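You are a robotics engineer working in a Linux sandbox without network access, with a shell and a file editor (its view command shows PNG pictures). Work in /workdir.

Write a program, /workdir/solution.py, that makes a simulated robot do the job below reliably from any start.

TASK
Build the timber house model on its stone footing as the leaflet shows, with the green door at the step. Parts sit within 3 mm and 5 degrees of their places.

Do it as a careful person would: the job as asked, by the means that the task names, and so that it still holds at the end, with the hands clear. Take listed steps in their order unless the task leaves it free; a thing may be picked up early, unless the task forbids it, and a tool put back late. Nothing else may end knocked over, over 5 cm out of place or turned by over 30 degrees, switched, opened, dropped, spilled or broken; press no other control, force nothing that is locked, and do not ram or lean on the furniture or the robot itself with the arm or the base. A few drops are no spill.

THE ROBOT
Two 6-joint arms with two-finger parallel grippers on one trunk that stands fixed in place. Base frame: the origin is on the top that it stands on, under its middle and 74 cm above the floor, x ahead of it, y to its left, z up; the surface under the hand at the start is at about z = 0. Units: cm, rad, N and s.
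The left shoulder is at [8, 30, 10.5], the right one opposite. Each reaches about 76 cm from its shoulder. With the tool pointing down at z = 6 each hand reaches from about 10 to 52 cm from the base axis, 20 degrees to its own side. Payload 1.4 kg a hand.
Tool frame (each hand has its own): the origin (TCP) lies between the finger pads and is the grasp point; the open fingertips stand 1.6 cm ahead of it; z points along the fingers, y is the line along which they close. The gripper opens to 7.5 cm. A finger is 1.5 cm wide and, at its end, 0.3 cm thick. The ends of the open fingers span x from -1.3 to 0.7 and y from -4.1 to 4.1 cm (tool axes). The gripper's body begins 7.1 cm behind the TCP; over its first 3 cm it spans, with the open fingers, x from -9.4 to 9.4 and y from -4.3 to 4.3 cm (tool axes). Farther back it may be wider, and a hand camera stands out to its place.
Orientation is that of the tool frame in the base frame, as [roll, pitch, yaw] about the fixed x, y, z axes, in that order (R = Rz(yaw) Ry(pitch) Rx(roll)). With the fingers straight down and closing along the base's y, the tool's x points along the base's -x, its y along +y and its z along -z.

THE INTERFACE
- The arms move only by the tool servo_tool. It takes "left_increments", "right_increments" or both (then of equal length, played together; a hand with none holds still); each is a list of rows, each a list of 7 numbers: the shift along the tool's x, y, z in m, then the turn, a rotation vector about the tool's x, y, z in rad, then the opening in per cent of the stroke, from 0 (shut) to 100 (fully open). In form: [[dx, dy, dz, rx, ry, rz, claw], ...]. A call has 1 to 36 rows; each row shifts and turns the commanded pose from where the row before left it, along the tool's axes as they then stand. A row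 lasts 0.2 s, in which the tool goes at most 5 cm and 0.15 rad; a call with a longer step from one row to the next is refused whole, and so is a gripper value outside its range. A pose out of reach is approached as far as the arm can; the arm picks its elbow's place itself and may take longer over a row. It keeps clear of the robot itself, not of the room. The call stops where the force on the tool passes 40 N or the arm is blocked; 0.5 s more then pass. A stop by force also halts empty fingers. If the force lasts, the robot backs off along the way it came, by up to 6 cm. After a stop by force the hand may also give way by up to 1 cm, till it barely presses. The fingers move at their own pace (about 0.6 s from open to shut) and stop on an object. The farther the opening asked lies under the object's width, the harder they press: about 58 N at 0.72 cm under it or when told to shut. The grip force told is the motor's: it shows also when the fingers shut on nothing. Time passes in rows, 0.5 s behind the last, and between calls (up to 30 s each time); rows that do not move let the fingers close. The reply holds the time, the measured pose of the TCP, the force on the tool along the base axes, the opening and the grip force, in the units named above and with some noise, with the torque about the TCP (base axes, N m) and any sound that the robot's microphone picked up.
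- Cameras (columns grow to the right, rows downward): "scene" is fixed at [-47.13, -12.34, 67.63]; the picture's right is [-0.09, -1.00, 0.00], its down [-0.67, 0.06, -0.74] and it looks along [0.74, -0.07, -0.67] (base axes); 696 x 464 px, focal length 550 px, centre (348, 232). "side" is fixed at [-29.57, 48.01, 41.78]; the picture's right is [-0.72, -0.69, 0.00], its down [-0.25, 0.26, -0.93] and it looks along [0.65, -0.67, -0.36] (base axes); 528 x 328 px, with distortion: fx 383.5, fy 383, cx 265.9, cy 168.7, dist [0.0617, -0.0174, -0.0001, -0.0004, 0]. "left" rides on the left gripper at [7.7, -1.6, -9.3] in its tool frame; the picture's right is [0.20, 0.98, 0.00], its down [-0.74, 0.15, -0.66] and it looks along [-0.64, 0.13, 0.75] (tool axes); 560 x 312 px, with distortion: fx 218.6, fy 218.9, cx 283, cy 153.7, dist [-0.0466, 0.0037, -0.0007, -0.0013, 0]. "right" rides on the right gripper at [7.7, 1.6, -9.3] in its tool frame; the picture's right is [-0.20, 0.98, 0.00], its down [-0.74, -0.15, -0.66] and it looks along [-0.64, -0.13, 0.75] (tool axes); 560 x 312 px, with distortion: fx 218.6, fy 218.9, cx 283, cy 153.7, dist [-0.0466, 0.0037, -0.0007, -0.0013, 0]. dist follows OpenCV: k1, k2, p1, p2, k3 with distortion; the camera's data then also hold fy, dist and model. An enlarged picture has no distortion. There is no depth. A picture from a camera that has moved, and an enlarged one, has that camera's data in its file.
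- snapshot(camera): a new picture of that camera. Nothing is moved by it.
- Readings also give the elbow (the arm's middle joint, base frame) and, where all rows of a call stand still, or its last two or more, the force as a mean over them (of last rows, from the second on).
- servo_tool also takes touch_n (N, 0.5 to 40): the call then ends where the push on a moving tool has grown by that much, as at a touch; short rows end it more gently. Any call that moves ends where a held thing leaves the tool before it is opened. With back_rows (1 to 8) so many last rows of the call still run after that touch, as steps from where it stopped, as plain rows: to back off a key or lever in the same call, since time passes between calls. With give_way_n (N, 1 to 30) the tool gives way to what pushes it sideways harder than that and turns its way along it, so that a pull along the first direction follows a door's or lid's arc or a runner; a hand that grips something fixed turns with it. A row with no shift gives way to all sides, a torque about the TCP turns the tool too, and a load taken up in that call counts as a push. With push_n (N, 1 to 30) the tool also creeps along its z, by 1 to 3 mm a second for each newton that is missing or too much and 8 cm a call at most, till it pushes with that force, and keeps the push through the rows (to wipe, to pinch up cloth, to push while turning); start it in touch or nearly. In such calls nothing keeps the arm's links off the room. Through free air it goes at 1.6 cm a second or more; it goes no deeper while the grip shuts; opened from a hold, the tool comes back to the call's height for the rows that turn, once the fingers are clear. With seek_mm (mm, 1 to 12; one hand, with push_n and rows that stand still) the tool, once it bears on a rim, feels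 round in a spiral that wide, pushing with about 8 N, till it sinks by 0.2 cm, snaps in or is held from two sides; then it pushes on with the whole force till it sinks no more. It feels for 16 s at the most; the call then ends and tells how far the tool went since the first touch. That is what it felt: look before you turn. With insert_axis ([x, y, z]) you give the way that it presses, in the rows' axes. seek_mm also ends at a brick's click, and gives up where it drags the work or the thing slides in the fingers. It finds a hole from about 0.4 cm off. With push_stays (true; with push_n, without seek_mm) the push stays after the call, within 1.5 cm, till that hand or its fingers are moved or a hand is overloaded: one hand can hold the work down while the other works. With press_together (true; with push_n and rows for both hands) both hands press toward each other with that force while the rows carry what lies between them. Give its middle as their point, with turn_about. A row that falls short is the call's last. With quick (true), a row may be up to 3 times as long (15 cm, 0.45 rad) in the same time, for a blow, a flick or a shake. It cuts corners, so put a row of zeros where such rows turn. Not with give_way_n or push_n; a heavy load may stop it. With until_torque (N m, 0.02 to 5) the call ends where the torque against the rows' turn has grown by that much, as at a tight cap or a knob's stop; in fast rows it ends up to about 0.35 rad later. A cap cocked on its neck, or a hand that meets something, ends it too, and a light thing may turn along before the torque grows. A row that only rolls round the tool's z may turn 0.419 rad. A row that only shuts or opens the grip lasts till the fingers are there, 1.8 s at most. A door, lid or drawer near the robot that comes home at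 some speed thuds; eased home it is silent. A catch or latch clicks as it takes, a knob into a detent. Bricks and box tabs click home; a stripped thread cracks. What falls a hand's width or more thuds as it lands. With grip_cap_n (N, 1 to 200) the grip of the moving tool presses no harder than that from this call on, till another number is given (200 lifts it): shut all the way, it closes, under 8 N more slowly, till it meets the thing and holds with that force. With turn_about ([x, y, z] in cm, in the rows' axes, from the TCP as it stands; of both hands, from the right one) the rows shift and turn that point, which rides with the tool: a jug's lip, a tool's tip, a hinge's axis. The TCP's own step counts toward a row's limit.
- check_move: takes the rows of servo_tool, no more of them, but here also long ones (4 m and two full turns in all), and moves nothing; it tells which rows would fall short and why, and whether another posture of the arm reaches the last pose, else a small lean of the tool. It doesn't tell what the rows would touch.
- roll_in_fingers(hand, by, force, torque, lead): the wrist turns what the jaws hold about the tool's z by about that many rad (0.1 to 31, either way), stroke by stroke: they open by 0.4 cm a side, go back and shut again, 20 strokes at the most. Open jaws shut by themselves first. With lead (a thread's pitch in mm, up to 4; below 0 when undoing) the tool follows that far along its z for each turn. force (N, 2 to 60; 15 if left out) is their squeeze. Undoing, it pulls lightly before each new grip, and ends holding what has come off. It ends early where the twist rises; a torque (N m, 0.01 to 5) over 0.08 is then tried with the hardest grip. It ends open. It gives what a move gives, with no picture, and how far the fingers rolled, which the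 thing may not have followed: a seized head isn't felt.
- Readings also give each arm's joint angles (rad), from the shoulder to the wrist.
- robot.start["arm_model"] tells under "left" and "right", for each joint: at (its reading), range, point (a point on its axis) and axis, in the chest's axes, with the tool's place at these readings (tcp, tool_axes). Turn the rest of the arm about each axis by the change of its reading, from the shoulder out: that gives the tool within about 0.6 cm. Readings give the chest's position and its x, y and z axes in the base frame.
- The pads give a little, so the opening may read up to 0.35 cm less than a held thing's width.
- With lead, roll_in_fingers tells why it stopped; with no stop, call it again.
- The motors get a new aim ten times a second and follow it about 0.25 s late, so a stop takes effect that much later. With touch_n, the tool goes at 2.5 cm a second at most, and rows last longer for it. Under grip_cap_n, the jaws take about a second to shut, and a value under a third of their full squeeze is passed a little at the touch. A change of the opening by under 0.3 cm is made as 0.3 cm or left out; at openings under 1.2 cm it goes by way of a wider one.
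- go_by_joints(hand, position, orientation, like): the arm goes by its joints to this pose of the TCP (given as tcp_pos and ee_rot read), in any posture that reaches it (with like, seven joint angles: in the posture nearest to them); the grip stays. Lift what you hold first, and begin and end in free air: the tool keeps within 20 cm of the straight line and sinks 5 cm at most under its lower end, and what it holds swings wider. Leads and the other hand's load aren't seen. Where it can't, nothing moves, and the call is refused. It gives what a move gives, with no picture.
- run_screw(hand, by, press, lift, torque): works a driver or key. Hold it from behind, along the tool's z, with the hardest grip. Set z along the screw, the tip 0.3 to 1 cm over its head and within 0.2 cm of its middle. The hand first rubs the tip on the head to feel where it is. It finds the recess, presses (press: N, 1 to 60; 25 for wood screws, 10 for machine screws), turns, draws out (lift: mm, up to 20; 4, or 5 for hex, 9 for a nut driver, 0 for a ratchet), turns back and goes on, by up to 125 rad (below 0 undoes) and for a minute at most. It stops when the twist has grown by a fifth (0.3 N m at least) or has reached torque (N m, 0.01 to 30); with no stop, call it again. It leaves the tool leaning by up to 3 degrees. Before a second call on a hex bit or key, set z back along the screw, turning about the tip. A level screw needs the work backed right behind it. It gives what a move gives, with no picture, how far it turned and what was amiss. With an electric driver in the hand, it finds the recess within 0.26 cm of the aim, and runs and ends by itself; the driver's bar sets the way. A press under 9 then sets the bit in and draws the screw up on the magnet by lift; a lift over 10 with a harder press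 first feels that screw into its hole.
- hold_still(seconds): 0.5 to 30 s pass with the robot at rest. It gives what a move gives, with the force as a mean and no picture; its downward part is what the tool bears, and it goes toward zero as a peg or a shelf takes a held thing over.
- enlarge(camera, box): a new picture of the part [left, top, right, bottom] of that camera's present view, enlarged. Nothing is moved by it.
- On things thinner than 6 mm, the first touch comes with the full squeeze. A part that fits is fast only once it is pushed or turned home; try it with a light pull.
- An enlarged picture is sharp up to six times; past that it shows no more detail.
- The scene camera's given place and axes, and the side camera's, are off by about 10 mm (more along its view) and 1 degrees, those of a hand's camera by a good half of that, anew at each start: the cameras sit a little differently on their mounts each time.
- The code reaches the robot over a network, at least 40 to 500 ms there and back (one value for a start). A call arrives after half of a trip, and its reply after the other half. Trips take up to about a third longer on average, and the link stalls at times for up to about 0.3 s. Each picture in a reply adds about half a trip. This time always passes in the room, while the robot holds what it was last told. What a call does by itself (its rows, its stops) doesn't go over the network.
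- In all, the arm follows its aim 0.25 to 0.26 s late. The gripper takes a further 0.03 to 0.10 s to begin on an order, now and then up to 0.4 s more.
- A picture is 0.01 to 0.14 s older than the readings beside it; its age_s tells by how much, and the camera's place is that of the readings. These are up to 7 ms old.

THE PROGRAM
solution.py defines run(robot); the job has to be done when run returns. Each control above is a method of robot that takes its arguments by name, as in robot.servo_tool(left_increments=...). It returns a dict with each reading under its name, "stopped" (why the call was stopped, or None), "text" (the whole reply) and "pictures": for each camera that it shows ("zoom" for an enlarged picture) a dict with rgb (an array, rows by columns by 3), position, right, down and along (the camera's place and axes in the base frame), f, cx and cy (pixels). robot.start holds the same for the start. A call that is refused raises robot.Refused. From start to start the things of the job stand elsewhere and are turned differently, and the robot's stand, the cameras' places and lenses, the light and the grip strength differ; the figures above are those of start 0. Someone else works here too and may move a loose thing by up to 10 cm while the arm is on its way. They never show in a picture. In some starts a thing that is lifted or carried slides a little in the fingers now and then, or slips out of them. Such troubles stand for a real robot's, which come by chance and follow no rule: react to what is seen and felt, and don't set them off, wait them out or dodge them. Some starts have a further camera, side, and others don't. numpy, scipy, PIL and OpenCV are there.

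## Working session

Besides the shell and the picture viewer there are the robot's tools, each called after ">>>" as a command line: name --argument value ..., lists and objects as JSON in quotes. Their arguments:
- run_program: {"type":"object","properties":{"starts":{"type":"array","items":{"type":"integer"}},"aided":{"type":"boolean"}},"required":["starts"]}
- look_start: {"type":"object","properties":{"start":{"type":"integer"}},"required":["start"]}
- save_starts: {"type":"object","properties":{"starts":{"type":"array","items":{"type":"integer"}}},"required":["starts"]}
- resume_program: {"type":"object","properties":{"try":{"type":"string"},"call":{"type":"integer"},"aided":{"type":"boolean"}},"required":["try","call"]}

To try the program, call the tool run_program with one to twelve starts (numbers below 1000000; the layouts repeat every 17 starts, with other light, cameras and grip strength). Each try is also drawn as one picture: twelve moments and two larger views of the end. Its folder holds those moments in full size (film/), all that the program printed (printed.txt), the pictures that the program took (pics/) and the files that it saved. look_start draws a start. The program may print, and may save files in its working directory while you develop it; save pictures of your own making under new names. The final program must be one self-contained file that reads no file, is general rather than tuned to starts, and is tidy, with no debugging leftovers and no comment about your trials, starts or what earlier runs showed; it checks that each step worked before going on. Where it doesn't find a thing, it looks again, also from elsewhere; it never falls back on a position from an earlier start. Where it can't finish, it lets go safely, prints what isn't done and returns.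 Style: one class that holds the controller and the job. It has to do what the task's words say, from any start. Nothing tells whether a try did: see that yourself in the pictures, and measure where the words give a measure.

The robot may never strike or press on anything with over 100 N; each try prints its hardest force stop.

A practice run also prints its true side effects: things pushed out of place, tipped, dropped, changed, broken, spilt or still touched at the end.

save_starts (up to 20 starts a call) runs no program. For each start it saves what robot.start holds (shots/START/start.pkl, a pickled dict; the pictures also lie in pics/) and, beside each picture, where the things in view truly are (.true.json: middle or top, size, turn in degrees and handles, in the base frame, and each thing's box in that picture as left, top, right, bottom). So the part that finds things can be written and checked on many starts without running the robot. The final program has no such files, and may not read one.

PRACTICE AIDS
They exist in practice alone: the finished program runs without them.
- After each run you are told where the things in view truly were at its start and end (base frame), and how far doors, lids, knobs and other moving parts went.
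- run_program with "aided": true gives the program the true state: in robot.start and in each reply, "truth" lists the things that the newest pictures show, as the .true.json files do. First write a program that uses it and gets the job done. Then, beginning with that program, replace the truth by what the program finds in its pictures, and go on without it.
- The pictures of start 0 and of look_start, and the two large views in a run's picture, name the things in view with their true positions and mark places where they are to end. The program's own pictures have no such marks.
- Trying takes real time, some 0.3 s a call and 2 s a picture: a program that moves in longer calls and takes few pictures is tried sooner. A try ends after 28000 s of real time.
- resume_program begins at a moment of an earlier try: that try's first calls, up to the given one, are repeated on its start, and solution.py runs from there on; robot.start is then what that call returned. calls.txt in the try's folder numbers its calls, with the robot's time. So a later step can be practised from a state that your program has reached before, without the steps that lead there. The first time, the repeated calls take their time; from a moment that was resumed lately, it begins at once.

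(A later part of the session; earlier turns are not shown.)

```bash
cd /workdir && cat src/d_move.py src/f_plan.py
```

```text
    # ------------------------------------------------------------ moving

    def play(self, arm, aims, **options):
        """Send the arm through these joint aims, a row each. Returns why it was stopped, if it was."""
        poses = forward(np.array(aims))
        for start in range(0, len(poses), 36):
            rows = []
            for pose in poses[start:start + 36]:
                step = (to_twist(inv(arm.command) @ pose) / ROW_UNITS).round(4)
                arm.command = arm.command @ from_twist(step * ROW_UNITS)
                rows.append([*step.tolist(), float(arm.claw)])
            arm.aim = inverse(arm.command)
            reply = self.robot.servo_tool(**{arm.name + "_increments": rows}, **options)
            self.take_readings(reply, fresh=arm if reply["stopped"] else False)
            if reply["stopped"]:
                return reply["stopped"]
        return None

    def paced(self, arm, corners, pace=1.0):
        """Aims along straight joint moves through the corners, easing in and out."""
        corners = [arm.aim, *corners]
        path = np.vstack([np.linspace(a, b, 24, endpoint=False) for a, b in zip(corners, corners[1:])] + corners[-1:])
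        poses = forward(path)
        steps = inv(poses[:-1]) @ poses[1:]
        effort = np.maximum(np.linalg.norm(steps[:, :3, 3], axis=1) / 3.6,
                            Rotation.from_matrix(steps[:, :3, :3]).magnitude() / 0.12)
        effort = np.r_[0, np.cumsum(effort / pace + 1e-9)]
        speeds = np.r_[0.25, 0.6, np.ones(int(effort[-1])), 0.6, 0.25]
        marks = np.cumsum(speeds) / speeds.sum() * effort[-1]
        return np.column_stack([np.interp(marks, effort, joint) for joint in path.T])

    def solve(self, arm, poses):
        """Angles for tool poses. Where the wrist does not bend so far, the tool leans out about its low end."""
        poses = inv(self.shoulder(arm)) @ poses
        pivot = arm.held.local[:3, 3] if arm.held else TIP
        for _ in range(7):
            angles = inverse(poses)
            excess = np.nan_to_num(self.readings_for(arm, angles)[..., 3] - UPPER[3] + 0.05).clip(0)
            if excess.max() < 1e-3:
                break
            hinge = shift(*np.moveaxis(poses @ [*pivot, 1], -1, 0)[:3]) @ turn(2, np.nan_to_num(angles[..., 0]))
            poses = hinge @ turn(1, -0.7 * excess) @ inv(hinge) @ poses
        return angles

    def readings_for(self, arm, angles):
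        zero, sag, _, rest = arm.errors[:24].reshape(4, 6)
        return angles - zero - sag * gravity_torques(angles) - rest

    def set_gap(self, arm, gap, **options):
        arm.claw = float(np.clip(100 * gap / STROKE, 0, 100))
        self.play(arm, [arm.aim] * 2, **options)

    def other(self, arm):
        return self.arms[arm is self.arms[0]]

    def clearance(self, arm, angles, gap, scene, load=None, alone=False):
        """For each row of angles, the least room around the arm and its load (points in the tool's frame)."""
        centres, radii = self.balls(arm, angles, gap)
        radii = radii + 0.5 * (np.arange(len(radii)) >= 2 * len(FINGER_BALLS))
        own, own_radii = centres[:, -8:], radii[-8:]
        centres, radii = centres[:, :-2], radii[:-2]
        if load is not None:
            centres = np.concatenate([apply(self.shoulder(arm) @ forward(angles), load), centres], 1)
            radii = np.r_[np.zeros(len(load)), radii]
        fixed = STAND_BALLS
        if not alone:
            other = self.other(arm)
            fixed = np.vstack([fixed] + [self.standing_balls(other)[3::2] + [0, 0, -sink, 1] for sink in other.sinks])
        to_fixed = (cdist(centres.reshape(-1, 3), fixed[:, :3]) - fixed[:, 3]).min(1).reshape(centres.shape[:2])
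        room = np.minimum(distance(scene, centres), to_fixed)
        hand = centres[:, :-15]
        room[:, :-15] = np.minimum.reduce([
            room[:, :-15], hand[..., 2] - self.headroom,
            (np.linalg.norm(hand[:, :, None] - own[:, None], axis=-1) - own_radii).min(-1),
            -(hand[..., :2] @ self.bounds[:, :2].T + self.bounds[:, 2]).max(-1)])
        above_table = (centres[..., 2] - radii).min(1)
        return np.minimum((room - radii).min(1), np.where(above_table < 1, 4 * above_table, above_table + 3))

    def mark_bounds(self):
        """Nothing is known of the room, so the hands keep near the robot and the things of the job."""
        points = [(x, y) for x in (0, 42) for y in (-30, 30)]
        points += [p for shape, pose in self.scene() for p in apply(pose, shape.corners)[:, :2]]
        self.bounds = ConvexHull(points).equations - [0, 0, OVERHANG]

    def room_to_move(self, arm, angles):
        """The clearance of the arm as it now is, with what it holds."""
        load = arm.held and apply(arm.held.local, arm.held.shape.skin)
        return self.clearance(arm, angles, arm.stance.gap, self.scene([arm.held]), load)

    def postures(self, arm, count):
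        """Random joint angles that hold the hand over the table."""
        angles = self.random.uniform([-0.8, -0.7, 0.6, 0.4, -1.1, -1.95], [2.2, 0.9, 2.2, 1.5, 1.1, 1.95], (30000, 6))
        angles[:, 0] *= -arm.side
        angles = angles[np.abs(angles[:, 1:4].sum(1) - 2.6) < 0.9]
        tools = (self.shoulder(arm) @ forward(angles))[:, :3, 3]
        over = (tools[:, 2] > self.headroom + 4) & (tools[:, :2] @ self.bounds[:, :2].T + self.bounds[:, 2] < -4).all(1)
        angles = angles[over][:count]
        return angles[joint_room(angles) > 0.04]

    def route(self, arm, goal):
        """Corners of a free way to the goal's angles, or None. Near its ends it may be as tight as they are."""
        ends = np.array([self.angles(arm), goal])
        tight = np.minimum(self.room_to_move(arm, ends) - 0.25, MARGIN)

        def free(a, b):
            way = np.linspace(a, b, 3 + int(np.abs(b - a) @ LEVERS / 2.5))
            margin = np.minimum((tight + 0.1 * np.abs(way[:, None] - ends) @ LEVERS).min(1), MARGIN)
            return joint_room(way).min() > min(0, *joint_room(ends)) - 0.01 and (self.room_to_move(arm, way) >= margin).all()

        if free(*ends):
            return [goal]
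        raised = [ends - [0, lean, lift, -lean - lift, 0, 0] * np.array([1, 1, 1, tip, 1, 1])
                  for lean in (0, 0.15, 0.4) for lift in (-0.1, 0.1, 0.3, 0.6) for tip in (0, 1)]
        nodes = np.vstack(raised + [self.postures(arm, 350), [PARKED]])
        nodes = nodes[joint_room(nodes) > 0.02]
        nodes = np.vstack([ends, nodes[self.room_to_move(arm, nodes) > MARGIN]])
        costs, tried = cdist(nodes * LEVERS, nodes * LEVERS) ** 1.15 + 6, set()
        for _ in range(250):
            before = dijkstra(costs, indices=1, return_predecessors=True)[1]
            if before[0] < 0:
                break
            path = [0]
            while path[-1] != 1:
                path.append(before[path[-1]])
            for a, b in zip(path, path[1:]):
                if (a, b) not in tried and not free(nodes[a], nodes[b]):
                    costs[a, b] = costs[b, a] = np.inf
                    break
                tried.add((a, b))
            else:
                return list(nodes[path[1:]])
        return None

    def travel(self, arm, goal, pace=1.0):
        if np.isnan(goal).any():
            raise RuntimeError(f"the {arm.name} arm does not reach")
        if np.abs(goal - self.angles(arm)).max() < 0.03:
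            return
        corners = self.route(arm, goal)
        if corners is None:
            raise RuntimeError(f"the {arm.name} arm has no free way")
        arm.leads = []
        self.glide(arm, self.paced(arm, self.readings_for(arm, np.array(corners)), pace))

    def make_way(self, arm, angles):
        """Park the other arm where it leaves this one room at these angles."""
        other = self.other(arm)
        needed = self.balls(arm, angles, STROKE)[0].reshape(-1, 3)
        choices = PARKED + np.outer([0, 0.35, 0.7], [other.side, 0, 0, 0, 0, 0])
        room = [min(cdist(centres, needed).min(), 18) for centres in self.balls(other, choices, 0)[0]]
        self.travel(other, choices[np.argmax(room * (self.room_to_move(other, choices) > MARGIN))])

    def unfold(self, arm):
        """Draw the hand straight back from where it starts, then raise it."""
        arm.claw = 0.0
        step = to_twist(inv(arm.command) @ forward(PARKED + [0, 0.2, 0.4, 0, 0, 0]))
        line = inverse(np.array([arm.command @ from_twist(step * share) for share in np.linspace(0.2, 1, 5)]))
        self.play(arm, self.paced(arm, [*line, PARKED]))

    def aims_for(self, arm, poses, ways):
        """The aims that bring the tool to these poses when the joints come moving these ways."""
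        lead = LEAD_BIAS + ways * LEAD
        for earlier, seen in arm.leads[-4:]:
            lead = lead + (earlier == ways) * (seen - lead) * 0.5
        return self.readings_for(arm, self.solve(arm, poses)) + (1 + arm.errors[12:18]) * lead

    def glide(self, arm, aims):
        if np.isnan(aims).any():
            raise RuntimeError(f"the {arm.name} arm does not reach")
        stopped = self.play(arm, aims)
        if stopped:
            raise RuntimeError(f"the {arm.name} arm was stopped: {stopped}")

    def plumb(self, arm, goal, step=0.7):
        """Move the tool straight up or down to the goal. Returns how far above it the tool stays."""
        height = self.pose(arm)[2, 3] - goal[2, 3]
        shares = np.linspace(0, 1, 4 + int(abs(height) / step))
        way = shift(z=height * (1 - shares) ** 1.3) @ goal
        ways = np.sign(np.gradient(self.solve(arm, way), axis=0))
        self.glide(arm, np.where(SIDEWAYS, arm.aim, self.aims_for(arm, way, ways))[1:])
        return self.pose(arm)[2, 3] - goal[2, 3]

    def steer(self, arm, goal, points, tolerance, tries=6):
        """Come down onto the goal from just above, anew till the points (tool frame) are level with their places.

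        The joints stick, so small corrections fail; each joint backs off and comes again from the same side.
        """
        wanted = self.solve(arm, goal)
        climb = self.solve(arm, shift(z=1.2) @ goal) - wanted
        if np.isnan(climb).any():
            raise RuntimeError(f"the {arm.name} arm does not reach")
        ways = np.where(SIDEWAYS, 1, -np.sign(climb))
        climb = np.where(SIDEWAYS, 0, -ways * np.maximum(np.abs(climb), 3.5 * LEAD))

        def miss(joints):
            angles = np.where(joints, self.angles(arm), wanted)
            offsets = apply(self.shoulder(arm) @ forward(angles), points) - apply(goal, points)
            return np.linalg.norm(offsets * [1, 1, 0.3], axis=1).max()

        for attempt in range(tries):
            if arm.leads and miss(True) < tolerance * (1 + 0.15 * attempt):
                break
            print('      steer', attempt, round(miss(True),2), round(miss(SIDEWAYS),2), ((self.angles(arm)-wanted)*1000).round(0))  # DEBUG
            again = SIDEWAYS & np.array([not arm.leads or miss(joint) > 0.4 * tolerance for joint in np.eye(6, dtype=bool)])
            aim = np.where(SIDEWAYS & ~again, arm.aim, self.aims_for(arm, goal, ways))
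            back = again * 4 * LEAD
            rows = [np.where(SIDEWAYS, arm.aim, aim + climb)] if np.abs(aim - arm.aim).max() < 0.05 else []
            rows += list(self.paced(arm, [aim + climb - back])) if not rows else []
            rows += [aim + climb - back * share for share in ((1, 1, 0.5, 0.2, 0) if again.any() else (0,))]
            rows += [aim + climb * share for share in (0.7, 0.4, 0.2, 0.07, 0)]
            self.glide(arm, rows)
            arm.leads.append((ways * (again | ~SIDEWAYS), arm.aim - arm.stance.read))
        print('      steered', round(miss(True),2), ((self.angles(arm)-wanted)*1000).round(0))  # DEBUG
        return miss(True)

    # ------------------------------------------------------------ choosing grasps

    def rise(self, thing, pose, grasps):
        """How far above each grasp the fingers are clear of the thing at this pose."""
        tips = (pose @ grasps @ [*TIP, 1])[..., 2]
        return np.maximum(apply(pose, thing.shape.corners)[:, 2].max() - tips + HOVER, 3.5)

    def ease(self, arm, thing, pose, fitting=False, among=True):
        """For each grasp, how easily the arm comes straight down to the thing at this pose; -inf where it can't.

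        Fitting, the thing comes down with the hand into its place on the house.
        """
        part = PARTS[thing.kind]
        tools, worth = pose @ part.grasps, np.full(len(part.grasps), -np.inf)
        usable = among & (np.abs(tools[:, 2, 1]) < 0.25) & (tools[:, 2, 2] < 0.1) & (part.square | (not fitting))
        usable = np.flatnonzero(usable)
        usable = usable[joint_room(inverse(inv(self.shoulder(arm)) @ tools[usable])) > -0.1]
        if not len(usable):
            return worth
        tools = tools[usable]
        top = np.maximum(self.rise(thing, pose, part.grasps[usable]), fitting * (part.passes + HOVER))
        heights = np.linspace(0, 1, 4)[:, None] * top
        heights[1] = part.enters + 0.4 if fitting else 1.5
        angles = self.solve(arm, shift(z=heights) @ tools)
        lean = np.linalg.norm((self.shoulder(arm) @ forward(angles) - tools)[..., :3, :3], axis=(2, 3)) / np.sqrt(2)
        room = joint_room(self.readings_for(arm, angles)).min(0)
        reached = (room > 0.03) & (lean[:2].max(0) < 0.02) & (lean[3] < 0.35)
        scene = self.scene([thing]) + [(thing.shape, pose)]
        clear = np.zeros(len(tools))
        for width in set(part.widths[usable[reached]]):
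            some = reached & (part.widths[usable] == width)
            clear[some] = self.clearance(arm, angles[:, some].reshape(-1, 6), min(width + LEEWAY, STROKE), scene,
                                         alone=True).reshape(4, -1).min(0)
        reach = np.linalg.norm(tools[:, :2, 3] - arm.shoulder[:2, 3], axis=1)
        worth[usable] = np.where(clear > 0.3, 5 * np.minimum(room, 0.2) + 2 * np.minimum(clear, 0.9) - 3 * lean[3]
                                 - 1.5 * tools[:, 2, 2] - 0.01 * reach, -np.inf)
        return worth - part.drawbacks

    def eases(self, thing, pose, fitting=False):
        return np.concatenate([self.ease(arm, thing, pose, fitting) for arm in self.arms])

    def make_plan(self, thing, worths, parent, goal):
        part, best = PARTS[thing.kind], worths.argmax()
        arm, grasp = divmod(best, len(part.grasps))
        return Record(thing=thing, arm=self.arms[arm], grasp=part.grasps[grasp], width=part.widths[grasp],
                      parent=parent, goal=goal, worth=worths[best])

    def free_spots(self, thing, count):
        """Poses for a thing on free parts of the table: upright, or as it lies now."""
        lying = shift(*-self.pose(thing)[:2, 3]) @ self.pose(thing)
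        rests = [np.eye(4)] if lying[2, 2] > 0.95 else [np.eye(4), lying]
        x, y, yaw = self.random.uniform([0, -50, 0], [55, 50, 2 * np.pi], (40 * count, 3)).T
        spots = shift(x, y) @ turn(2, yaw) @ np.resize(rests, (len(x), 4, 4))
        points = apply(spots, thing.shape.skin[::3])
        inside = (points[..., :2] @ self.bounds[:, :2].T + self.bounds[:, 2] < -OVERHANG).all((1, 2))
        near = np.abs(np.hypot(x - 6, 30 - np.abs(y)) - 33) < 13
        spots, points = spots[inside & near], points[inside & near]
        to_mast = np.linalg.norm(points[..., :2], axis=-1).min(1) - 8
        room = np.minimum(distance(self.scene([thing]), points).min(1), to_mast)
        return spots[np.argsort(-np.minimum(room, 5) + self.random.random(len(room)))][:count]

    def choose(self, things, place):
        """The next move that brings one of the things to its place, or to a spot from where it gets there."""
        footing, sample = self.things[0], things[0]
        goals = place @ PARTS[sample.kind].turns
        picks = [self.eases(thing, self.pose(thing)) for thing in things]
        fits = [[self.eases(thing, self.pose(footing) @ goal, True) for goal in goals] for thing in things]
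        plans = [self.make_plan(thing, pick + fit, footing, goal)
                 for thing, pick, own in zip(things, picks, fits) for fit, goal in zip(own, goals)]
        for count in (0, 30, 100):
            for thing, pick, own in zip(things, picks, fits):
                if count and np.isfinite(pick).any():
                    spots = self.free_spots(thing, count)
                    stops = np.array([self.eases(thing, spot) for spot in spots])
                    onward = (stops + np.max(own, axis=0)).max(1)
                    further = np.array([((stops + stop).max(1) + onward).max() for stop in stops]) - 12
                    plans += [self.make_plan(thing, pick + stop + rest - 12, None, spot)
                              for spot, stop, rest in zip(spots, stops, np.maximum(onward, further))]
            best = max(plans, key=lambda plan: plan.worth)
            if np.isfinite(best.worth):
                return best
        raise RuntimeError(f"no grasp brings the {sample.kind} to its place")
```

```bash
cd /workdir && cat src/e_find.py
```

```text
    # ------------------------------------------------------------ looking

    def enlarge(self, camera, area):
        reply = self.robot.enlarge(camera=camera.name, box=[int(round(side)) for side in area])
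        return self.make_view(camera, reply["pictures"]["zoom"])

    def overview(self, camera):
        return self.enlarge(camera, (0, 0, *camera.lens["rgb"].shape[1::-1]))

    def close_up(self, camera, points, border=1.0):
        """An enlarged view of those of the points that the camera has in sight, if any."""
        view = self.make_view(camera, camera.lens)
        points = apply(inv(self.viewpoint(camera)[0]), points)
        points = points[in_sight(view, points, 8)]
        if len(points) < 3:
            return None
        size = np.array(view.rgb.shape[1::-1])
        pixels = project(view, points) - view.centre
        pixels = view.centre + pixels * (1 + camera.lens.get("dist", [0])[0] * (pixels ** 2).sum(1, keepdims=True) / view.focal ** 2)
        share = ((np.ptp(pixels, axis=0) + 2 * border * view.focal / points[:, 2].mean()) / size).max()
        half = size / 2 * np.clip(share, 1 / 5.5, 1)
        middle = np.clip((pixels.min(0) + pixels.max(0)) / 2, half, size - half)
        return self.enlarge(camera, (*(middle - half), *(middle + half)))

    def outline(self, thing):
        return apply(self.pose(thing), thing.shape.skin)

    def face(self, arm, points, others=(), without=(), elevation=50):
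        """Move the arm to where its camera sees the points from near, and not as the other eyes do."""
        middle = points.mean(0)

        def worth(eyes):
            ways = unit(eyes - middle)
            value = np.exp(-((np.arcsin(ways[:, 2]) / DEG - elevation) / 35) ** 2)
            value *= np.minimum((14 + np.ptp(points, axis=0).max() / 2) / np.linalg.norm(eyes - middle, axis=1), 1)
            for eye in others:
                value *= 1.03 - (ways @ unit(eye - middle)).clip(0) ** 3
            return value[:, None]

        angles = self.vantage(arm, points[::1 + len(points) // 40], worth, without)
        if angles is not None:
            self.travel(arm, angles)

    def eye(self, camera):
        return self.viewpoint(camera)[0][:3, 3]

    def vantage(self, arm, points, worth, without=()):
        """Free joint angles from which the arm's camera sees the most of the points.

        worth(eyes) tells what a sight of each point from each of these places of the camera is worth.
        """
        angles = self.postures(arm, 4000)
        eyes = self.shoulder(arm) @ forward(angles) @ arm.mount @ from_twist(arm.errors[-6:])
        view = self.make_view(arm, arm.lens, self.standing_balls(arm)[:-15])
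        seen = in_sight(view, apply(inv(eyes), points), 25) * worth(eyes[:, :3, 3])
        effort = np.abs(angles - arm.stance.read) @ LEVERS / 600
        best = np.argsort(-seen.sum(1) * (1 - effort))[:400]
        best = best[self.room_to_move(arm, angles[best]) > MARGIN + 1][:40]
        balls = np.vstack([STAND_BALLS, self.standing_balls(self.other(arm))])
        scene = self.scene(without)
        for k in best:
            eye = shift(*-eyes[k, :3, 3])
            rays, centres = apply(eye, points), apply(eye, balls[:, :3])
            along = np.clip(rays @ centres.T / (rays ** 2).sum(1, keepdims=True), 0, 0.97)
            seen[k] *= (np.linalg.norm(along[..., None] * rays[:, None] - centres, axis=2) > balls[:, 3]).all(1)
            seen[k] *= cast([(shape, eye @ pose) for shape, pose in scene], rays).depth > 0.97
        for k in sorted(best, key=lambda k: -seen[k].sum() * (1 - effort[k]))[:4]:
            if seen[k].any() and self.route(arm, angles[k]):
                return angles[k]
        return None

    def scan(self, arm, views, points, count):
        """Add views from above that show the points where the views so far show them least."""
        def worth(eyes):
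            offsets = eyes[:, None] - points
            alike = np.einsum("npk,vpk->nvp", unit(offsets), ways).clip(0) ** 4
            return np.minimum(40 / np.linalg.norm(offsets, axis=2), 1) ** 2 * unit(offsets)[..., 2] / (1 + 2 * (alike * seen).sum(1)) ** 2

        for _ in range(count):
            places = np.array([self.viewpoint(view.camera, view.stance)[0] for view in views])
            ways = unit(places[:, None, :3, 3] - points)
            seen = np.array([in_sight(view, apply(inv(place), points)) * (1 if view.camera is arm else 0.4)
                             for view, place in zip(views, places)])
            angles = self.vantage(arm, points, worth)
            if angles is not None:
                self.travel(arm, angles)
            views.append(self.keep(self.overview(arm)))
        self.travel(arm, PARKED)
        return views[-count:]

    # ------------------------------------------------------------ finding the parts

    def candidates(self, kind, views, rests, count, near=(25, 0), reach=65, without=()):
        """The likeliest (score, pose) of a kind of thing by its paints, within a square on the table."""
        shape = SHAPES[kind]
        cell = max(0.4, shape.radius / 18)
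        xs, ys = (middle + np.arange(-reach, reach, cell) for middle in near)
        ground = np.stack(np.meshgrid(xs, ys), -1)
        eyes = [self.viewpoint(view.camera, view.stance)[0] for view in views]
        evidence, found = {}, []

        def layer(height, paint):
            if paint not in evidence:
                evidence[paint] = [paint_evidence(view, paint, self.scene(without, eye)) for view, eye in zip(views, eyes)]
            cells, total = np.insert(ground, 2, height, axis=2).astype(np.float32), np.float32([0.05, 0.7])
            for view, eye, picture in zip(views, eyes, evidence[paint]):
                points = cv2.transform(cells, inv(eye)[:3])
                seen = cv2.remap(picture, project(view, points).astype(np.float32), None, cv2.INTER_LINEAR)
                total = total + seen * in_sight(view, points)[..., None]
            return total[..., 0] / total[..., 1]

        bare = cv2.medianBlur(np.uint8(layer(0, GREY) > 0.25), 5)
        on_table = distance_transform_edt(distance_transform_edt(1 - bare) * cell < 10) * cell > 11.5
        for rest in rests:
            layers = [(layer(height, paint), kernel) for height, paint, kernel in level_cuts(shape, rest, cell)]
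            best, best_yaw = np.full(ground.shape[:2], -1.0), np.zeros(ground.shape[:2])
            for yaw in np.linspace(0, 2 * np.pi, 4 * int(3 + min(shape.radius, 9)), endpoint=False):
                spin = cv2.getRotationMatrix2D((len(layers[0][1]) // 2,) * 2, -yaw / DEG, 1)
                score = sum(cv2.filter2D(cut, -1, cv2.warpAffine(kernel, spin, kernel.shape)) for cut, kernel in layers)
                best_yaw[score > best] = yaw
                best = np.maximum(best, score)
            best *= np.maximum(on_table, 0.4 if len(views) > 1 else 1)
            rows, columns = np.nonzero((best == maximum_filter(best, 9)) & (best > 0.06))
            found += [(best[r, c], shift(xs[c], ys[r]) @ turn(2, best_yaw[r, c]) @ rest) for r, c in zip(rows, columns)]
        return sorted(found, key=lambda candidate: -candidate[0])[:count]

    def anchor(self, thing, view, seen):
        """Take in that a view shows the thing roughly at this pose (camera frame)."""
        corners = box(*np.column_stack([thing.shape.low, thing.shape.high]).ravel())[1::2] * [0.7, 0.7, 1]
        expected = apply(inv(self.viewpoint(view.camera, view.stance)[0]) @ self.pose(thing), corners)
        miss = (project(view, apply(seen, corners)) - project(view, expected)).ravel()
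        slopes = self.pixel_slopes(view, expected.repeat(2, 0), np.tile(np.eye(2), (4, 1)),
                                   np.full(8, [t is thing for t in self.things].index(True)))
        spread = slopes @ self.cov @ slopes.T + np.diag((0.9 * view.focal / expected[:, 2].repeat(2)) ** 2)
        if miss @ np.linalg.solve(spread, miss) > 35:
            return False
        gain = self.cov @ slopes.T @ inv(spread)
        self.correct(gain @ miss)
        self.cov -= gain @ spread @ gain.T
        return True

    def checked_fit(self, views, things=None, least=0.5):
        """A fit that is undone unless enough of the expected edges are then seen."""
        before = self.belief()
        self.fit(views, things)
        things = things or self.things
        shown = sum(t.shown for t in things)
        if shown > 2 and sum(t.shown * t.match for t in things) > least * shown:
            return True
        self.restore(before)
        return False

    def family(self, thing):
        return [thing] + [t for t in self.things if t.parent is thing]

    def try_out(self, thing, guesses, views, spread=ON_TABLE, parent=None):
        """Take that one of the guesses at a thing, (kind, pose), which the views bear out best.

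        Returns (support, pose) for each guess, the best first, or nothing where none holds.
        """
        before, outcomes = self.belief(), []
        for kind, pose in guesses:
            thing.kind, thing.shape = kind, SHAPES[kind]
            self.attach(thing, parent, pose, spread)
            self.fit(views, self.family(thing))
            outcomes.append((sum(t.shown * (t.match - 0.45) for t in self.family(thing)), thing.local, self.belief()))
            self.restore(before)
        outcomes.sort(key=lambda outcome: -outcome[0])
        self.last = outcomes and (round(float(outcomes[0][0]), 1), [(round(float(f['shown']), 1), round(float(f['match']), 2)) for t, f in outcomes[0][2][2] if t is thing])  # DEBUG
        if not outcomes or outcomes[0][0] < 1:
            return []
        self.restore(outcomes[0][2])
        return [outcome[:2] for outcome in outcomes]

    def seek(self, thing, views, near=(25, 0), reach=65, rivals=()):
        """Look for a thing on the table by its paints, and check the likeliest places by its edges."""
        kind, middle = thing.kind, [*thing.shape.middle, 1]
        found = self.candidates(kind, views, [np.eye(4)] + fallen_rests(kind), 6, near, reach, self.family(thing))
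        print(thing.kind, [(round(float(s),2), p[:2,3].round(1).tolist()) for s,p in found])  # DEBUG
        while found:
            here = [np.linalg.norm((pose - found[0][1]) @ middle) < 3.5 for _, pose in found]
            guesses = [(name, pose @ turn(2, yaw * DEG)) for (_, pose), close in zip(found, here) if close
                       for name in (kind, *rivals) for yaw in ALIKE.get(kind, [0]) if yaw == 0 or pose[2, 2] > 0.9]
            outcomes = self.try_out(thing, guesses, views, ON_TABLE * [*[max(1, thing.shape.radius / 8)] * 2, 1, 1, 1, 1])
            print('      ', found[0][1][:2, 3].round(1), self.last)  # DEBUG
            if outcomes:
                return True
            found = [candidate for candidate, close in zip(found, here) if not close]
        return False

    def footing_sightings(self, views):
        """(score, view, pose in the camera's frame) for each view that shows the footing, the best first."""
        return sorted(((score, view, inv(self.viewpoint(view.camera, view.stance)[0]) @ pose) for view in views
                       for score, pose in self.candidates("footing", [view], [np.eye(4)], 1, without=self.things)
                       if score > 0.22),
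                      key=lambda sighting: -sighting[0])

    def register(self, views):
        """Bring the cameras into line with each other by the footing."""
        sightings = self.footing_sightings(views)
        if sightings and not self.things:
            _, view, seen = sightings[0]
            self.add_thing("footing", self.viewpoint(view.camera, view.stance)[0] @ seen, ON_TABLE * [8, 8, 1, 1, 1, 2])
        agreeing = [view for _, view, seen in sightings if self.anchor(self.things[0], view, seen)]
        fits = [self.checked_fit([view], self.things[:1]) for view in agreeing]
        print([round(float(s[0]),2) for s in sightings], [v.camera.name for v in agreeing], fits)  # DEBUG
        return sum(fits)

    def trusted(self, views):
        """The views whose camera's place is well known."""
        footing = self.locate(self.things[0])[1]
        places = [self.viewpoint(view.camera, view.stance) for view in views]
        return [view for view, (eye, slopes) in zip(views, places)
                if self.vagueness(slopes - footing, (eye @ [0, -10, 35, 1])[:3]).max() < 0.6]

    def of_kind(self, kind):
        return [thing for thing in self.things if thing.kind == kind]

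    def missing(self):
        return [kind for kind, number in STOCK.items() for _ in range(number - len(self.of_kind(kind)))]

    def find_new(self, kind, views):
        rivals = {"plate", "ridge beam"} & set(self.missing()) - {kind} if kind in ("plate", "ridge beam") else ()
        thing = self.add_thing(kind, shift(z=-500))
        if self.seek(thing, views, rivals=rivals):
            return thing
        self.remove(thing)
        return None

    def find_walls(self, views):
        if not self.of_kind("rack"):
            rack = self.find_new("full rack", views)
            if not rack:
                return
            rack.kind, rack.shape = "rack", SHAPES["rack"]
        rack = self.of_kind("rack")[0]
        for slot in SLOTS:
            kinds = sorted({kind for kind in self.missing() if kind.endswith("wall")})
            if kinds and not any(abs(wall.local[1, 3] - slot) < 1 for wall in self.family(rack)[1:]):
                wall = self.add_thing(kinds[0])
                if not self.try_out(wall, [(kind, shift(0, slot, 0.6)) for kind in kinds], views, IN_SLOT, rack):
                    self.remove(wall)

    def find_missing(self, views):
        for kind in STOCK:
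            if kind.endswith("wall"):
                if kind in self.missing():
                    self.find_walls(self.trusted(views))
            else:
                while kind in self.missing() and self.find_new(kind, self.trusted(views)):
                    pass

    def survey(self):
        """Look over the table from above until every part is found."""
        for arm in self.arms:
            self.unfold(arm)
        views = [self.overview(camera) for camera in self.fixed]
        ground = np.array([(x, y, 2.0) for x in range(-12, 70, 7) for y in range(-56, 57, 7)])
        middle = ground[np.linalg.norm(ground - [33, 0, 2], axis=1) < 25]
        for _ in range(4):
            for arm in self.arms:
                self.scan(arm, views, middle, 2)
            if len(self.footing_sightings(views)) > 1 and self.register(views):
                break
        else:
            raise RuntimeError("the footing is not found")
        corners = apply(self.pose(self.things[0]), block(11, 9, 2.1, 2.1)[::2])
        for arm in self.arms:
            self.register(self.scan(arm, views, corners, 2))
        ground = ground[np.linalg.norm(ground - corners.mean(0), axis=1) < 48]
        for _ in range(4):
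            above = shift(-6, 0, -45)
            ground = ground[cast(self.scene(seen_from=inv(above)), apply(above, ground)).depth > 0.9]
            for arm in self.arms:
                for view in self.scan(arm, views, ground, 4):
                    self.checked_fit([view])
            self.find_missing(views)
            self.mark_bounds()
            if not self.missing():
                break
        else:
            raise RuntimeError("not found: " + ", ".join(self.missing()))
        for view in views:
            if view.stance is None:
                self.checked_fit([view])
        for stance in self.stances:
            self.remove(stance)
        self.headroom = -np.inf
```

```bash
cd /workdir && cat src/g_job.py exp/dbg.py dev.py mk py
```

```text
    # ------------------------------------------------------------ handling

    def look(self, points, cameras, border=1.0):
        """Fit what is known to close views of the points."""
        self.fit([view for camera in cameras if (view := self.close_up(camera, points, border))])

    def study(self, thing):
        """Look at a part closely from several sides, till it is plain where it is and which way round."""
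        views = []
        for _ in range(6):
            pose = self.pose(thing)
            arm = min(self.arms, key=lambda arm: np.linalg.norm((arm.shoulder - pose)[:2, 3]) + 6 * sum(v.camera is arm for v in views))
            self.make_way(arm, self.angles(arm))
            self.face(arm, self.outline(thing), [self.viewpoint(v.camera, v.stance)[0][:3, 3] for v in views], [thing], 55)
            self.checked_fit([self.overview(arm)])
            view = self.close_up(arm, self.outline(thing), 2)
            views += [self.keep(view)] if view else []
            if len(views) < 2:
                continue
            pose = self.pose(thing)
            guesses = [(thing.kind, pose @ turn(2, yaw * DEG)) for yaw in range(0, 360, 30 if pose[2, 2] > 0.9 else 90)]
            outcomes = self.try_out(thing, guesses, views)
            rivals = [support for support, other in outcomes if np.trace(inv(other) @ outcomes[0][1]) < 3]
            print('   study', thing.kind, len(views), outcomes and round(outcomes[0][0], 1), np.round(rivals[:3], 1))  # DEBUG
            if outcomes and outcomes[0][0] > max(rivals, default=0) + 1:
                thing.studied = True
                break
        for view in views:
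            self.remove(view.stance)

    def pick(self, plan):
        arm, thing = plan.arm, plan.thing

        def target(height):
            return shift(z=height) @ self.pose(thing) @ plan.grasp

        rise = self.rise(thing, self.pose(thing), plan.grasp)
        self.make_way(arm, self.solve(arm, np.array([target(rise), self.pose(plan.parent) @ plan.goal @ plan.grasp])))
        self.set_gap(arm, plan.width + LEEWAY)
        self.travel(arm, self.solve(arm, target(rise)))
        self.doubt(thing, 0.3 * ON_TABLE)
        self.fit([self.overview(arm)])
        self.look(self.outline(thing), [arm])
        tips = TIP + [[0, 0, 0], [3, 0, 0]]
        self.steer(arm, target(rise - 1.2), tips, 0.15)
        self.look(self.outline(thing), [arm])
        self.steer(arm, target(rise - 1.2), tips, 0.15)
        above = self.plumb(arm, target(0))
        self.set_gap(arm, 0, grip_cap_n=GRIP_FORCE)
        print('   picked', round(above, 2), arm.stance.gap)  # DEBUG
        if abs(arm.stance.gap - plan.width) > 0.4:
            raise RuntimeError(f"the {thing.kind} is not gripped")
        self.take_hold(plan)
        self.plumb(arm, shift(z=rise) @ self.pose(arm))
        self.look(self.outline(thing), [arm])

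    def take_hold(self, plan):
        """The pads have squared and centred the part."""
        arm, thing = plan.arm, plan.thing
        local = shift(*-TIP) @ inv(self.pose(arm)) @ self.pose(thing)
        axis = np.abs(plan.grasp[:3, 1]).argmax()
        skew = np.cross(local[:3, axis] * np.sign(local[1, axis]), [0, 1, 0])
        local = from_twist(np.r_[0, 0, 0, skew]) @ local
        local[1, 3] -= (local @ plan.grasp @ [*TIP, 1])[1]
        print('   hold', (skew / DEG).round(1), to_twist(local @ plan.grasp @ shift(*TIP)).round(2))  # DEBUG
        self.attach(thing, arm, shift(*TIP) @ local, IN_HAND + np.r_[0, 0, 0, 0.5 * np.abs(skew)], shift(*TIP))
        arm.held = thing

    def misfit(self, plan):
        """How far the corners of the part's foot are from their places: aside, and above."""
        foot = self.foot(plan.thing)
        offsets = apply(self.pose(plan.thing), foot) - apply(self.pose(plan.parent) @ plan.goal, foot)
        return np.linalg.norm(offsets[:, :2], axis=1).max(), offsets[:, 2].mean()

    def foot(self, thing):
        return block(*0.8 * thing.shape.high[:2], 0, 0)[::2]

    def place(self, plan):
        arm, thing, part = plan.arm, plan.thing, PARTS[plan.thing.kind]
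        watcher = self.other(arm)
        passes, enters = (part.passes, part.enters) if plan.parent else (1, 0)

        def target(height):
            return shift(z=height) @ self.pose(plan.parent) @ plan.goal @ inv(thing.local)

        def points(height):
            skin = thing.shape.skin
            skin = skin[skin[:, 2] < 5]
            return np.vstack([apply(shift(z=height) @ self.pose(plan.parent) @ plan.goal, skin),
                              apply(shift(z=enters - 1) @ self.pose(plan.parent) @ plan.goal, skin * [1, 1, 0])])

        def check():
            self.doubt(thing, 0.3 * IN_HAND)
            self.look(points(self.misfit(plan)[1]), self.cameras.values(), 1.5)
            print('   misfit', np.round(self.misfit(plan), 2), round(thing.shown, 1), round(thing.match, 2), arm.force)  # DEBUG

        self.travel(arm, self.solve(arm, target(passes + HOVER)))
        arm.sinks = np.arange(0, passes + HOVER + 2, 2.5)
        self.face(watcher, points(enters + 0.4), [self.eye(arm)], [thing], 35)
        arm.sinks = [0]
        self.fit([self.overview(camera) for camera in self.arms])
        check()
        if passes > enters + 1:
            self.steer(arm, target(passes + 0.5), apply(thing.local, self.foot(thing)), 0.15)
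            self.plumb(arm, target(enters + 1))
            check()
        for _ in range(3):
            self.steer(arm, target(enters + 0.4), apply(thing.local, self.foot(thing)), 0.08)
            check()
            if self.misfit(plan)[0] < 0.11:
                break
        if enters:
            self.plumb(arm, target(enters - 0.7))
            check()
        self.plumb(arm, target(-0.1))
        check()
        self.release(plan)

    def release(self, plan):
        arm, thing = plan.arm, plan.thing
        pose = self.pose(thing)
        self.set_gap(arm, plan.width + LEEWAY)
        arm.held = None
        self.attach(thing, plan.parent, plan.goal, SET_DOWN if plan.parent else ON_TABLE * 0.5)
        self.plumb(arm, shift(z=self.rise(thing, pose, inv(pose) @ self.pose(arm))) @ self.pose(arm))
        self.look(self.outline(thing), self.cameras.values())
        print('   released', to_twist(inv(plan.goal) @ thing.local).round(2), round(thing.shown, 1), round(thing.match, 2))  # DEBUG

    def install(self, kind, place):
        for _ in range(4):
            things = [thing for thing in self.of_kind(kind) if thing.goal is None]
            for thing in things:
                if kind == "post" and not thing.studied:
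                    self.study(thing)
            plan = self.choose(things, place)
            print('PLAN', kind, plan.arm.name, round(plan.worth, 1), self.pose(plan.thing)[:3, 3].round(1), 'direct' if plan.parent else plan.goal[:2, 3].round(0))  # DEBUG
            self.pick(plan)
            self.place(plan)
            if plan.parent:
                plan.thing.goal = plan.goal
                return
        raise RuntimeError(f"the {kind} is not in its place")

    def build(self):
        self.survey()
        for kind, place in STEPS:
            self.install(kind, place)
        for arm in self.arms:
            self.travel(arm, PARKED)


# ======================================================================== development wrapper
import time, pickle, traceback, builtins
np.set_printoptions(precision=2, suppress=True, linewidth=200)
NAMES = {'stone footing': 'footing', 'corner post': 'post', 'wall plate': 'plate', 'house leaflet': 'leaflet'}


LOG = open('log.txt', 'w', buffering=1)


def print(*a): builtins.print(*a, file=LOG)


def draw(b, view, sc=1.5):
    im = cv2.resize(view.rgb[..., ::-1].copy(), None, fx=sc, fy=sc, interpolation=cv2.INTER_CUBIC)
    if not b.things: return im
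    P = b.viewpoint(view.camera, view.stance)[0]
    e = edge_points(view, b.scene(seen_from=P), range(len(b.things)), 1)
    if len(e.points) < 2: return im
    lk, pl = edge_profiles(view, e, 1); s = (lk * np.exp(-.5 * (pl / 1.1) ** 2)).max(1)
    for u, g in zip(e.pixels, s):
        cv2.circle(im, tuple(((u + .5) * sc * 8 - 4).astype(int)), 8, (0, 255, 0) if g > .35 else (0, 255, 255) if g > .12 else (255, 0, 255), -1, cv2.LINE_AA, 3)
    return im


class Spy:
    def __init__(s, robot):
        s._r, s.calls, s.truth, s.clock = robot, 0, {}, 0
        s.start, s.Refused = robot.start, robot.Refused

    def __getattr__(s, name):
        def call(**k):
            r = getattr(s._r, name)(**k); s.calls += 1; s.clock = r.get('clock', s.clock)
            if r.get('stopped'): print('   STOPPED', r['stopped'])
            for word in ('thud', 'click', 'crack', 'sound', 'heard'):
                if word in r['text'].lower(): print('   SOUND', [l for l in r['text'].split('\n') if word in l.lower()]); break
            if name == 'enlarge': s.seen += r.get('truth') or []
            return r
        return call
    seen = []


class Dev(HouseBuilder):
    shots, depth = 0, 0

    def save(s, views, tag):
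        if not views: return
        ims = [cv2.resize(draw(s, v), (840, 468 if v.rgb.shape[1] == 560 else 540)) for v in views[:4]]
        ims = [np.pad(i, ((0, 540 - len(i)), (0, 0), (0, 0))) for i in ims]
        if len(ims) == 3: ims.append(0 * ims[0])
        im = np.vstack([np.hstack(ims[k:k + 2]) for k in range(0, len(ims), 2)])
        s.shots += 1; cv2.imwrite('d%03d_%s.jpg' % (s.shots, tag), im, [1, 80]); return s.shots

    def fit(s, views, things=None):
        HouseBuilder.fit(s, views, things)
        if s.headroom < 0 and not s.depth and things is None:
            n = s.save(views, 'fit'); print('      [d%s c%d]' % (n, s.robot.calls), s.compare())

    def try_out(s, thing, guesses, views, *a):
        s.depth += 1; out = HouseBuilder.try_out(s, thing, guesses, views, *a); s.depth -= 1
        if s.headroom < 0: print('      [d%s]' % s.save(views[-4:], 'try'), s.compare([thing]))
        return out

    def compare(s, things=None):
        """estimate against truth, relative to the footing where that was seen"""
        seen, s.robot.seen = s.robot.seen, []
        for t in seen:
            if 'footing' in t['name']: s.F = shift(*t['centre'][:2]) @ turn(2, t['yaw'] * DEG)
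        if not seen or not hasattr(s, 'F'): return ''
        G = s.F @ inv(s.pose(s.things[0])); out = []
        for t in things or [getattr(s, 'current', None)]:
            c = [x for x in seen if t and NAMES.get(x['name'], x['name']) == t.kind]
            if not c: continue
            P = G @ s.pose(t); m = (P @ [*t.shape.middle, 1])[:3]
            x = min(c[::-1], key=lambda x: np.linalg.norm(x['centre'] - m))
            sym = {'post': 360, 'chimney': 90}.get(t.kind, 180)
            out.append('err %s yaw %.0f tilt %.1f/%s' % (m - x['centre'], (np.arctan2(P[1, 0], P[0, 0]) / DEG - x['yaw'] + sym / 2) % sym - sym / 2, np.arccos(min(P[2, 2], 1)) / DEG, x['tilt']))
        return ' '.join(out)

    def survey(s):
        log, enl = [], s.enlarge

        def enlarge(camera, area):
            v = enl(camera, area); log.append(dict(cam=camera.name, tag='%d.0' % len(log), rgb=v.rgb, focal=v.focal, centre=v.centre, stances=[dict(vars(a.stance)) for a in s.arms])); return v
        s.enlarge = enlarge
        try: HouseBuilder.survey(s)
        finally:
            del s.enlarge; pickle.dump(log, open('log.pkl', 'wb')); pickle.dump(dict(s.robot.start), open('start.pkl', 'wb'))
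        print('FOUND', [(t.kind, s.pose(t)[:2, 3].round(1).tolist()) for t in s.things])

    def pick(s, plan):
        s.current = plan.thing; return HouseBuilder.pick(s, plan)

    def install(s, kind, place):
        print('=== STEP', kind, place[:2, 3], 'call', s.robot.calls, 'clock %.0f cpu %.0f' % (s.robot.clock, time.process_time()))
        return HouseBuilder.install(s, kind, place)


def run(robot):
    b = Dev(Spy(robot))
    try:
        b.build()
    except Exception:
        print(traceback.format_exc()); builtins.print(traceback.format_exc()[-150:])
    builtins.print('END call', b.robot.calls, 'clock %.0f cpu %.0f' % (b.robot.clock, time.process_time()))
"""development helpers (not part of the solution)"""
import sys,pickle,json,time,glob,os
sys.path.insert(0,'/workdir'); from mont import mont
def load(parts='abcdefg'):
    src=''.join(open(f).read() for f in sorted(glob.glob('/workdir/src/[%s]_*.py'%parts)))
    d='/tmp/sol%d'%os.getpid(); os.makedirs(d,exist_ok=True); open(d+'/sol.py','w').write(src); sys.path.insert(0,d); import sol; return sol
S=load(); globals().update({k:v for k,v in vars(S).items() if not k.startswith('__')})
np.set_printoptions(precision=2,suppress=True,linewidth=170)
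NAMES={'stone footing':'footing','corner post':'post','wall plate':'plate','house leaflet':'leaflet'}
def truth_world(things):
    W=[]
    for t in things:
        k=NAMES.get(t['name'],t['name'])
        if k not in SHAPES: continue
        if k=='post' and t['centre'][2]<2: continue
        W.append((k,shift(*t['centre'][:2],0.6*k.endswith('wall'))@turn(2,t['yaw']*DEG)))
    w=[T for k,T in W if k.endswith('wall')]
    if len(w)==4: W.append(('rack',shift(*np.mean([T[:2,3] for T in w],0))@frame(w[0][:3,:3].T)))
    return W
def layout(n): return truth_world(json.load(open(f'/workdir/shots/{n%17}/pics/000_scene.true.json'))['things'])
def draw(b,view,sc=2,mask=False):
    im=cv2.resize(view.rgb[...,::-1].copy(),None,fx=sc,fy=sc,interpolation=cv2.INTER_CUBIC)
    if mask:
        cs,_=cv2.findContours((view.robot_depth<900).astype(np.uint8),cv2.RETR_LIST,cv2.CHAIN_APPROX_NONE); cv2.polylines(im,[(c*sc).astype(np.int32) for c in cs],True,(255,128,0),1)
    if not b.things: return im
    P=b.viewpoint(view.camera,view.stance)[0]; e=edge_points(view,b.scene(seen_from=P),range(len(b.things)),1)
    if len(e.points)<2: return im
    lk,pl=edge_profiles(view,e,1); s=(lk*np.exp(-.5*(pl/1.1)**2)).max(1)
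    for u,g in zip(e.pixels,s): cv2.circle(im,tuple(((u+.5)*sc*8-4).astype(int)),8,(0,255,0) if g>.35 else (0,255,255) if g>.12 else (255,0,255),-1,cv2.LINE_AA,3)
    return im
def old_log(run,tags=None):
    L=pickle.load(open(f'/workdir/runs/{run}/log.pkl','rb')); n=int(run.split('start')[1])
    st=pickle.load(open(f'/workdir/shots/{n}/start.pkl' if os.path.exists(f'/workdir/shots/{n}') else f'/workdir/shots/{n%17}/start.pkl','rb'))
    b=HouseBuilder(Record(start=st)); V=[]
    for e in L:
        if e['cam'] not in('left','right') or (tags and not tags(e)): continue
        for a in b.arms: a.aim=inverse(inv(a.shoulder)@e['cmd'][a.name])
        b.take_readings(e['read']); V.append(b.make_view(b.cameras[e['cam']],e['pic'])); V[-1].tag=e['cam'][0]+e['tag']
    return b,V,n
def start_of(n): return pickle.load(open(f'/workdir/shots/{n}/start.pkl','rb'))
def new_log(run,tags=None):
    L=pickle.load(open(f'/workdir/runs/{run}/log.pkl','rb')); n=int(run.split('start')[1])
    b=HouseBuilder(Record(start=pickle.load(open(f'/workdir/runs/{run}/start.pkl','rb')) if os.path.exists(f'/workdir/runs/{run}/start.pkl') else start_of(n))); V=[]
    for e in L:
        if tags and not tags(e): continue
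        for a,s in zip(b.arms,e['stances']): a.stance=Record(**s)
        V.append(b.make_view(b.cameras[e['cam']],dict(rgb=e['rgb'],f=e['focal'],cx=e['centre'][0]+.5,cy=e['centre'][1]+.5))); V[-1].tag=e['cam'][0]+e['tag']
    return b,V,n
SYM={'post':90,'chimney':90,'footing':360,'leaflet':360}
def report(b,n):
    W=layout(n); F=[T for k,T in W if k=='footing'][0]; G=F@inv(b.pose(b.things[0])); out=[]
    for t in b.things:
        c=[T for k,T in W if k==t.kind]
        P=G@b.pose(t)
        if not c: out.append('%s@%s'%(t.kind,P[:2,3].round(0))); continue
        T=min(c,key=lambda T:np.linalg.norm(T[:3,3]-P[:3,3])); s=SYM.get(t.kind,180)
        d=inv(T)@P; yaw=(np.arctan2(d[1,0],d[0,0])/DEG+s/2)%s-s/2
        e=np.linalg.norm(d[:2,3]); out.append('%s %.1f/%.0f%s'%(t.kind[:6],e,yaw,' BAD' if e>.8 or abs(yaw)>12 else ''))
    miss=[k for k in STOCK if len(b.of_kind(k))<STOCK[k]]
    print(n,'|'.join(out),'MISSING' if miss else '',miss,'gauge',to_twist(G)[[0,1,5]])
#!/bin/bash
cd /workdir; cat src/*.py exp/dbg.py > solution.py; python3 -m pyflakes solution.py 2>/dev/null; python3 -c "import ast;ast.parse(open('solution.py').read())"
#!/bin/bash
cd /workdir; PYTHONPATH=$PYTHONPATH:/workdir OMP_NUM_THREADS=1 OPENBLAS_NUM_THREADS=1 exec python "$@"
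```

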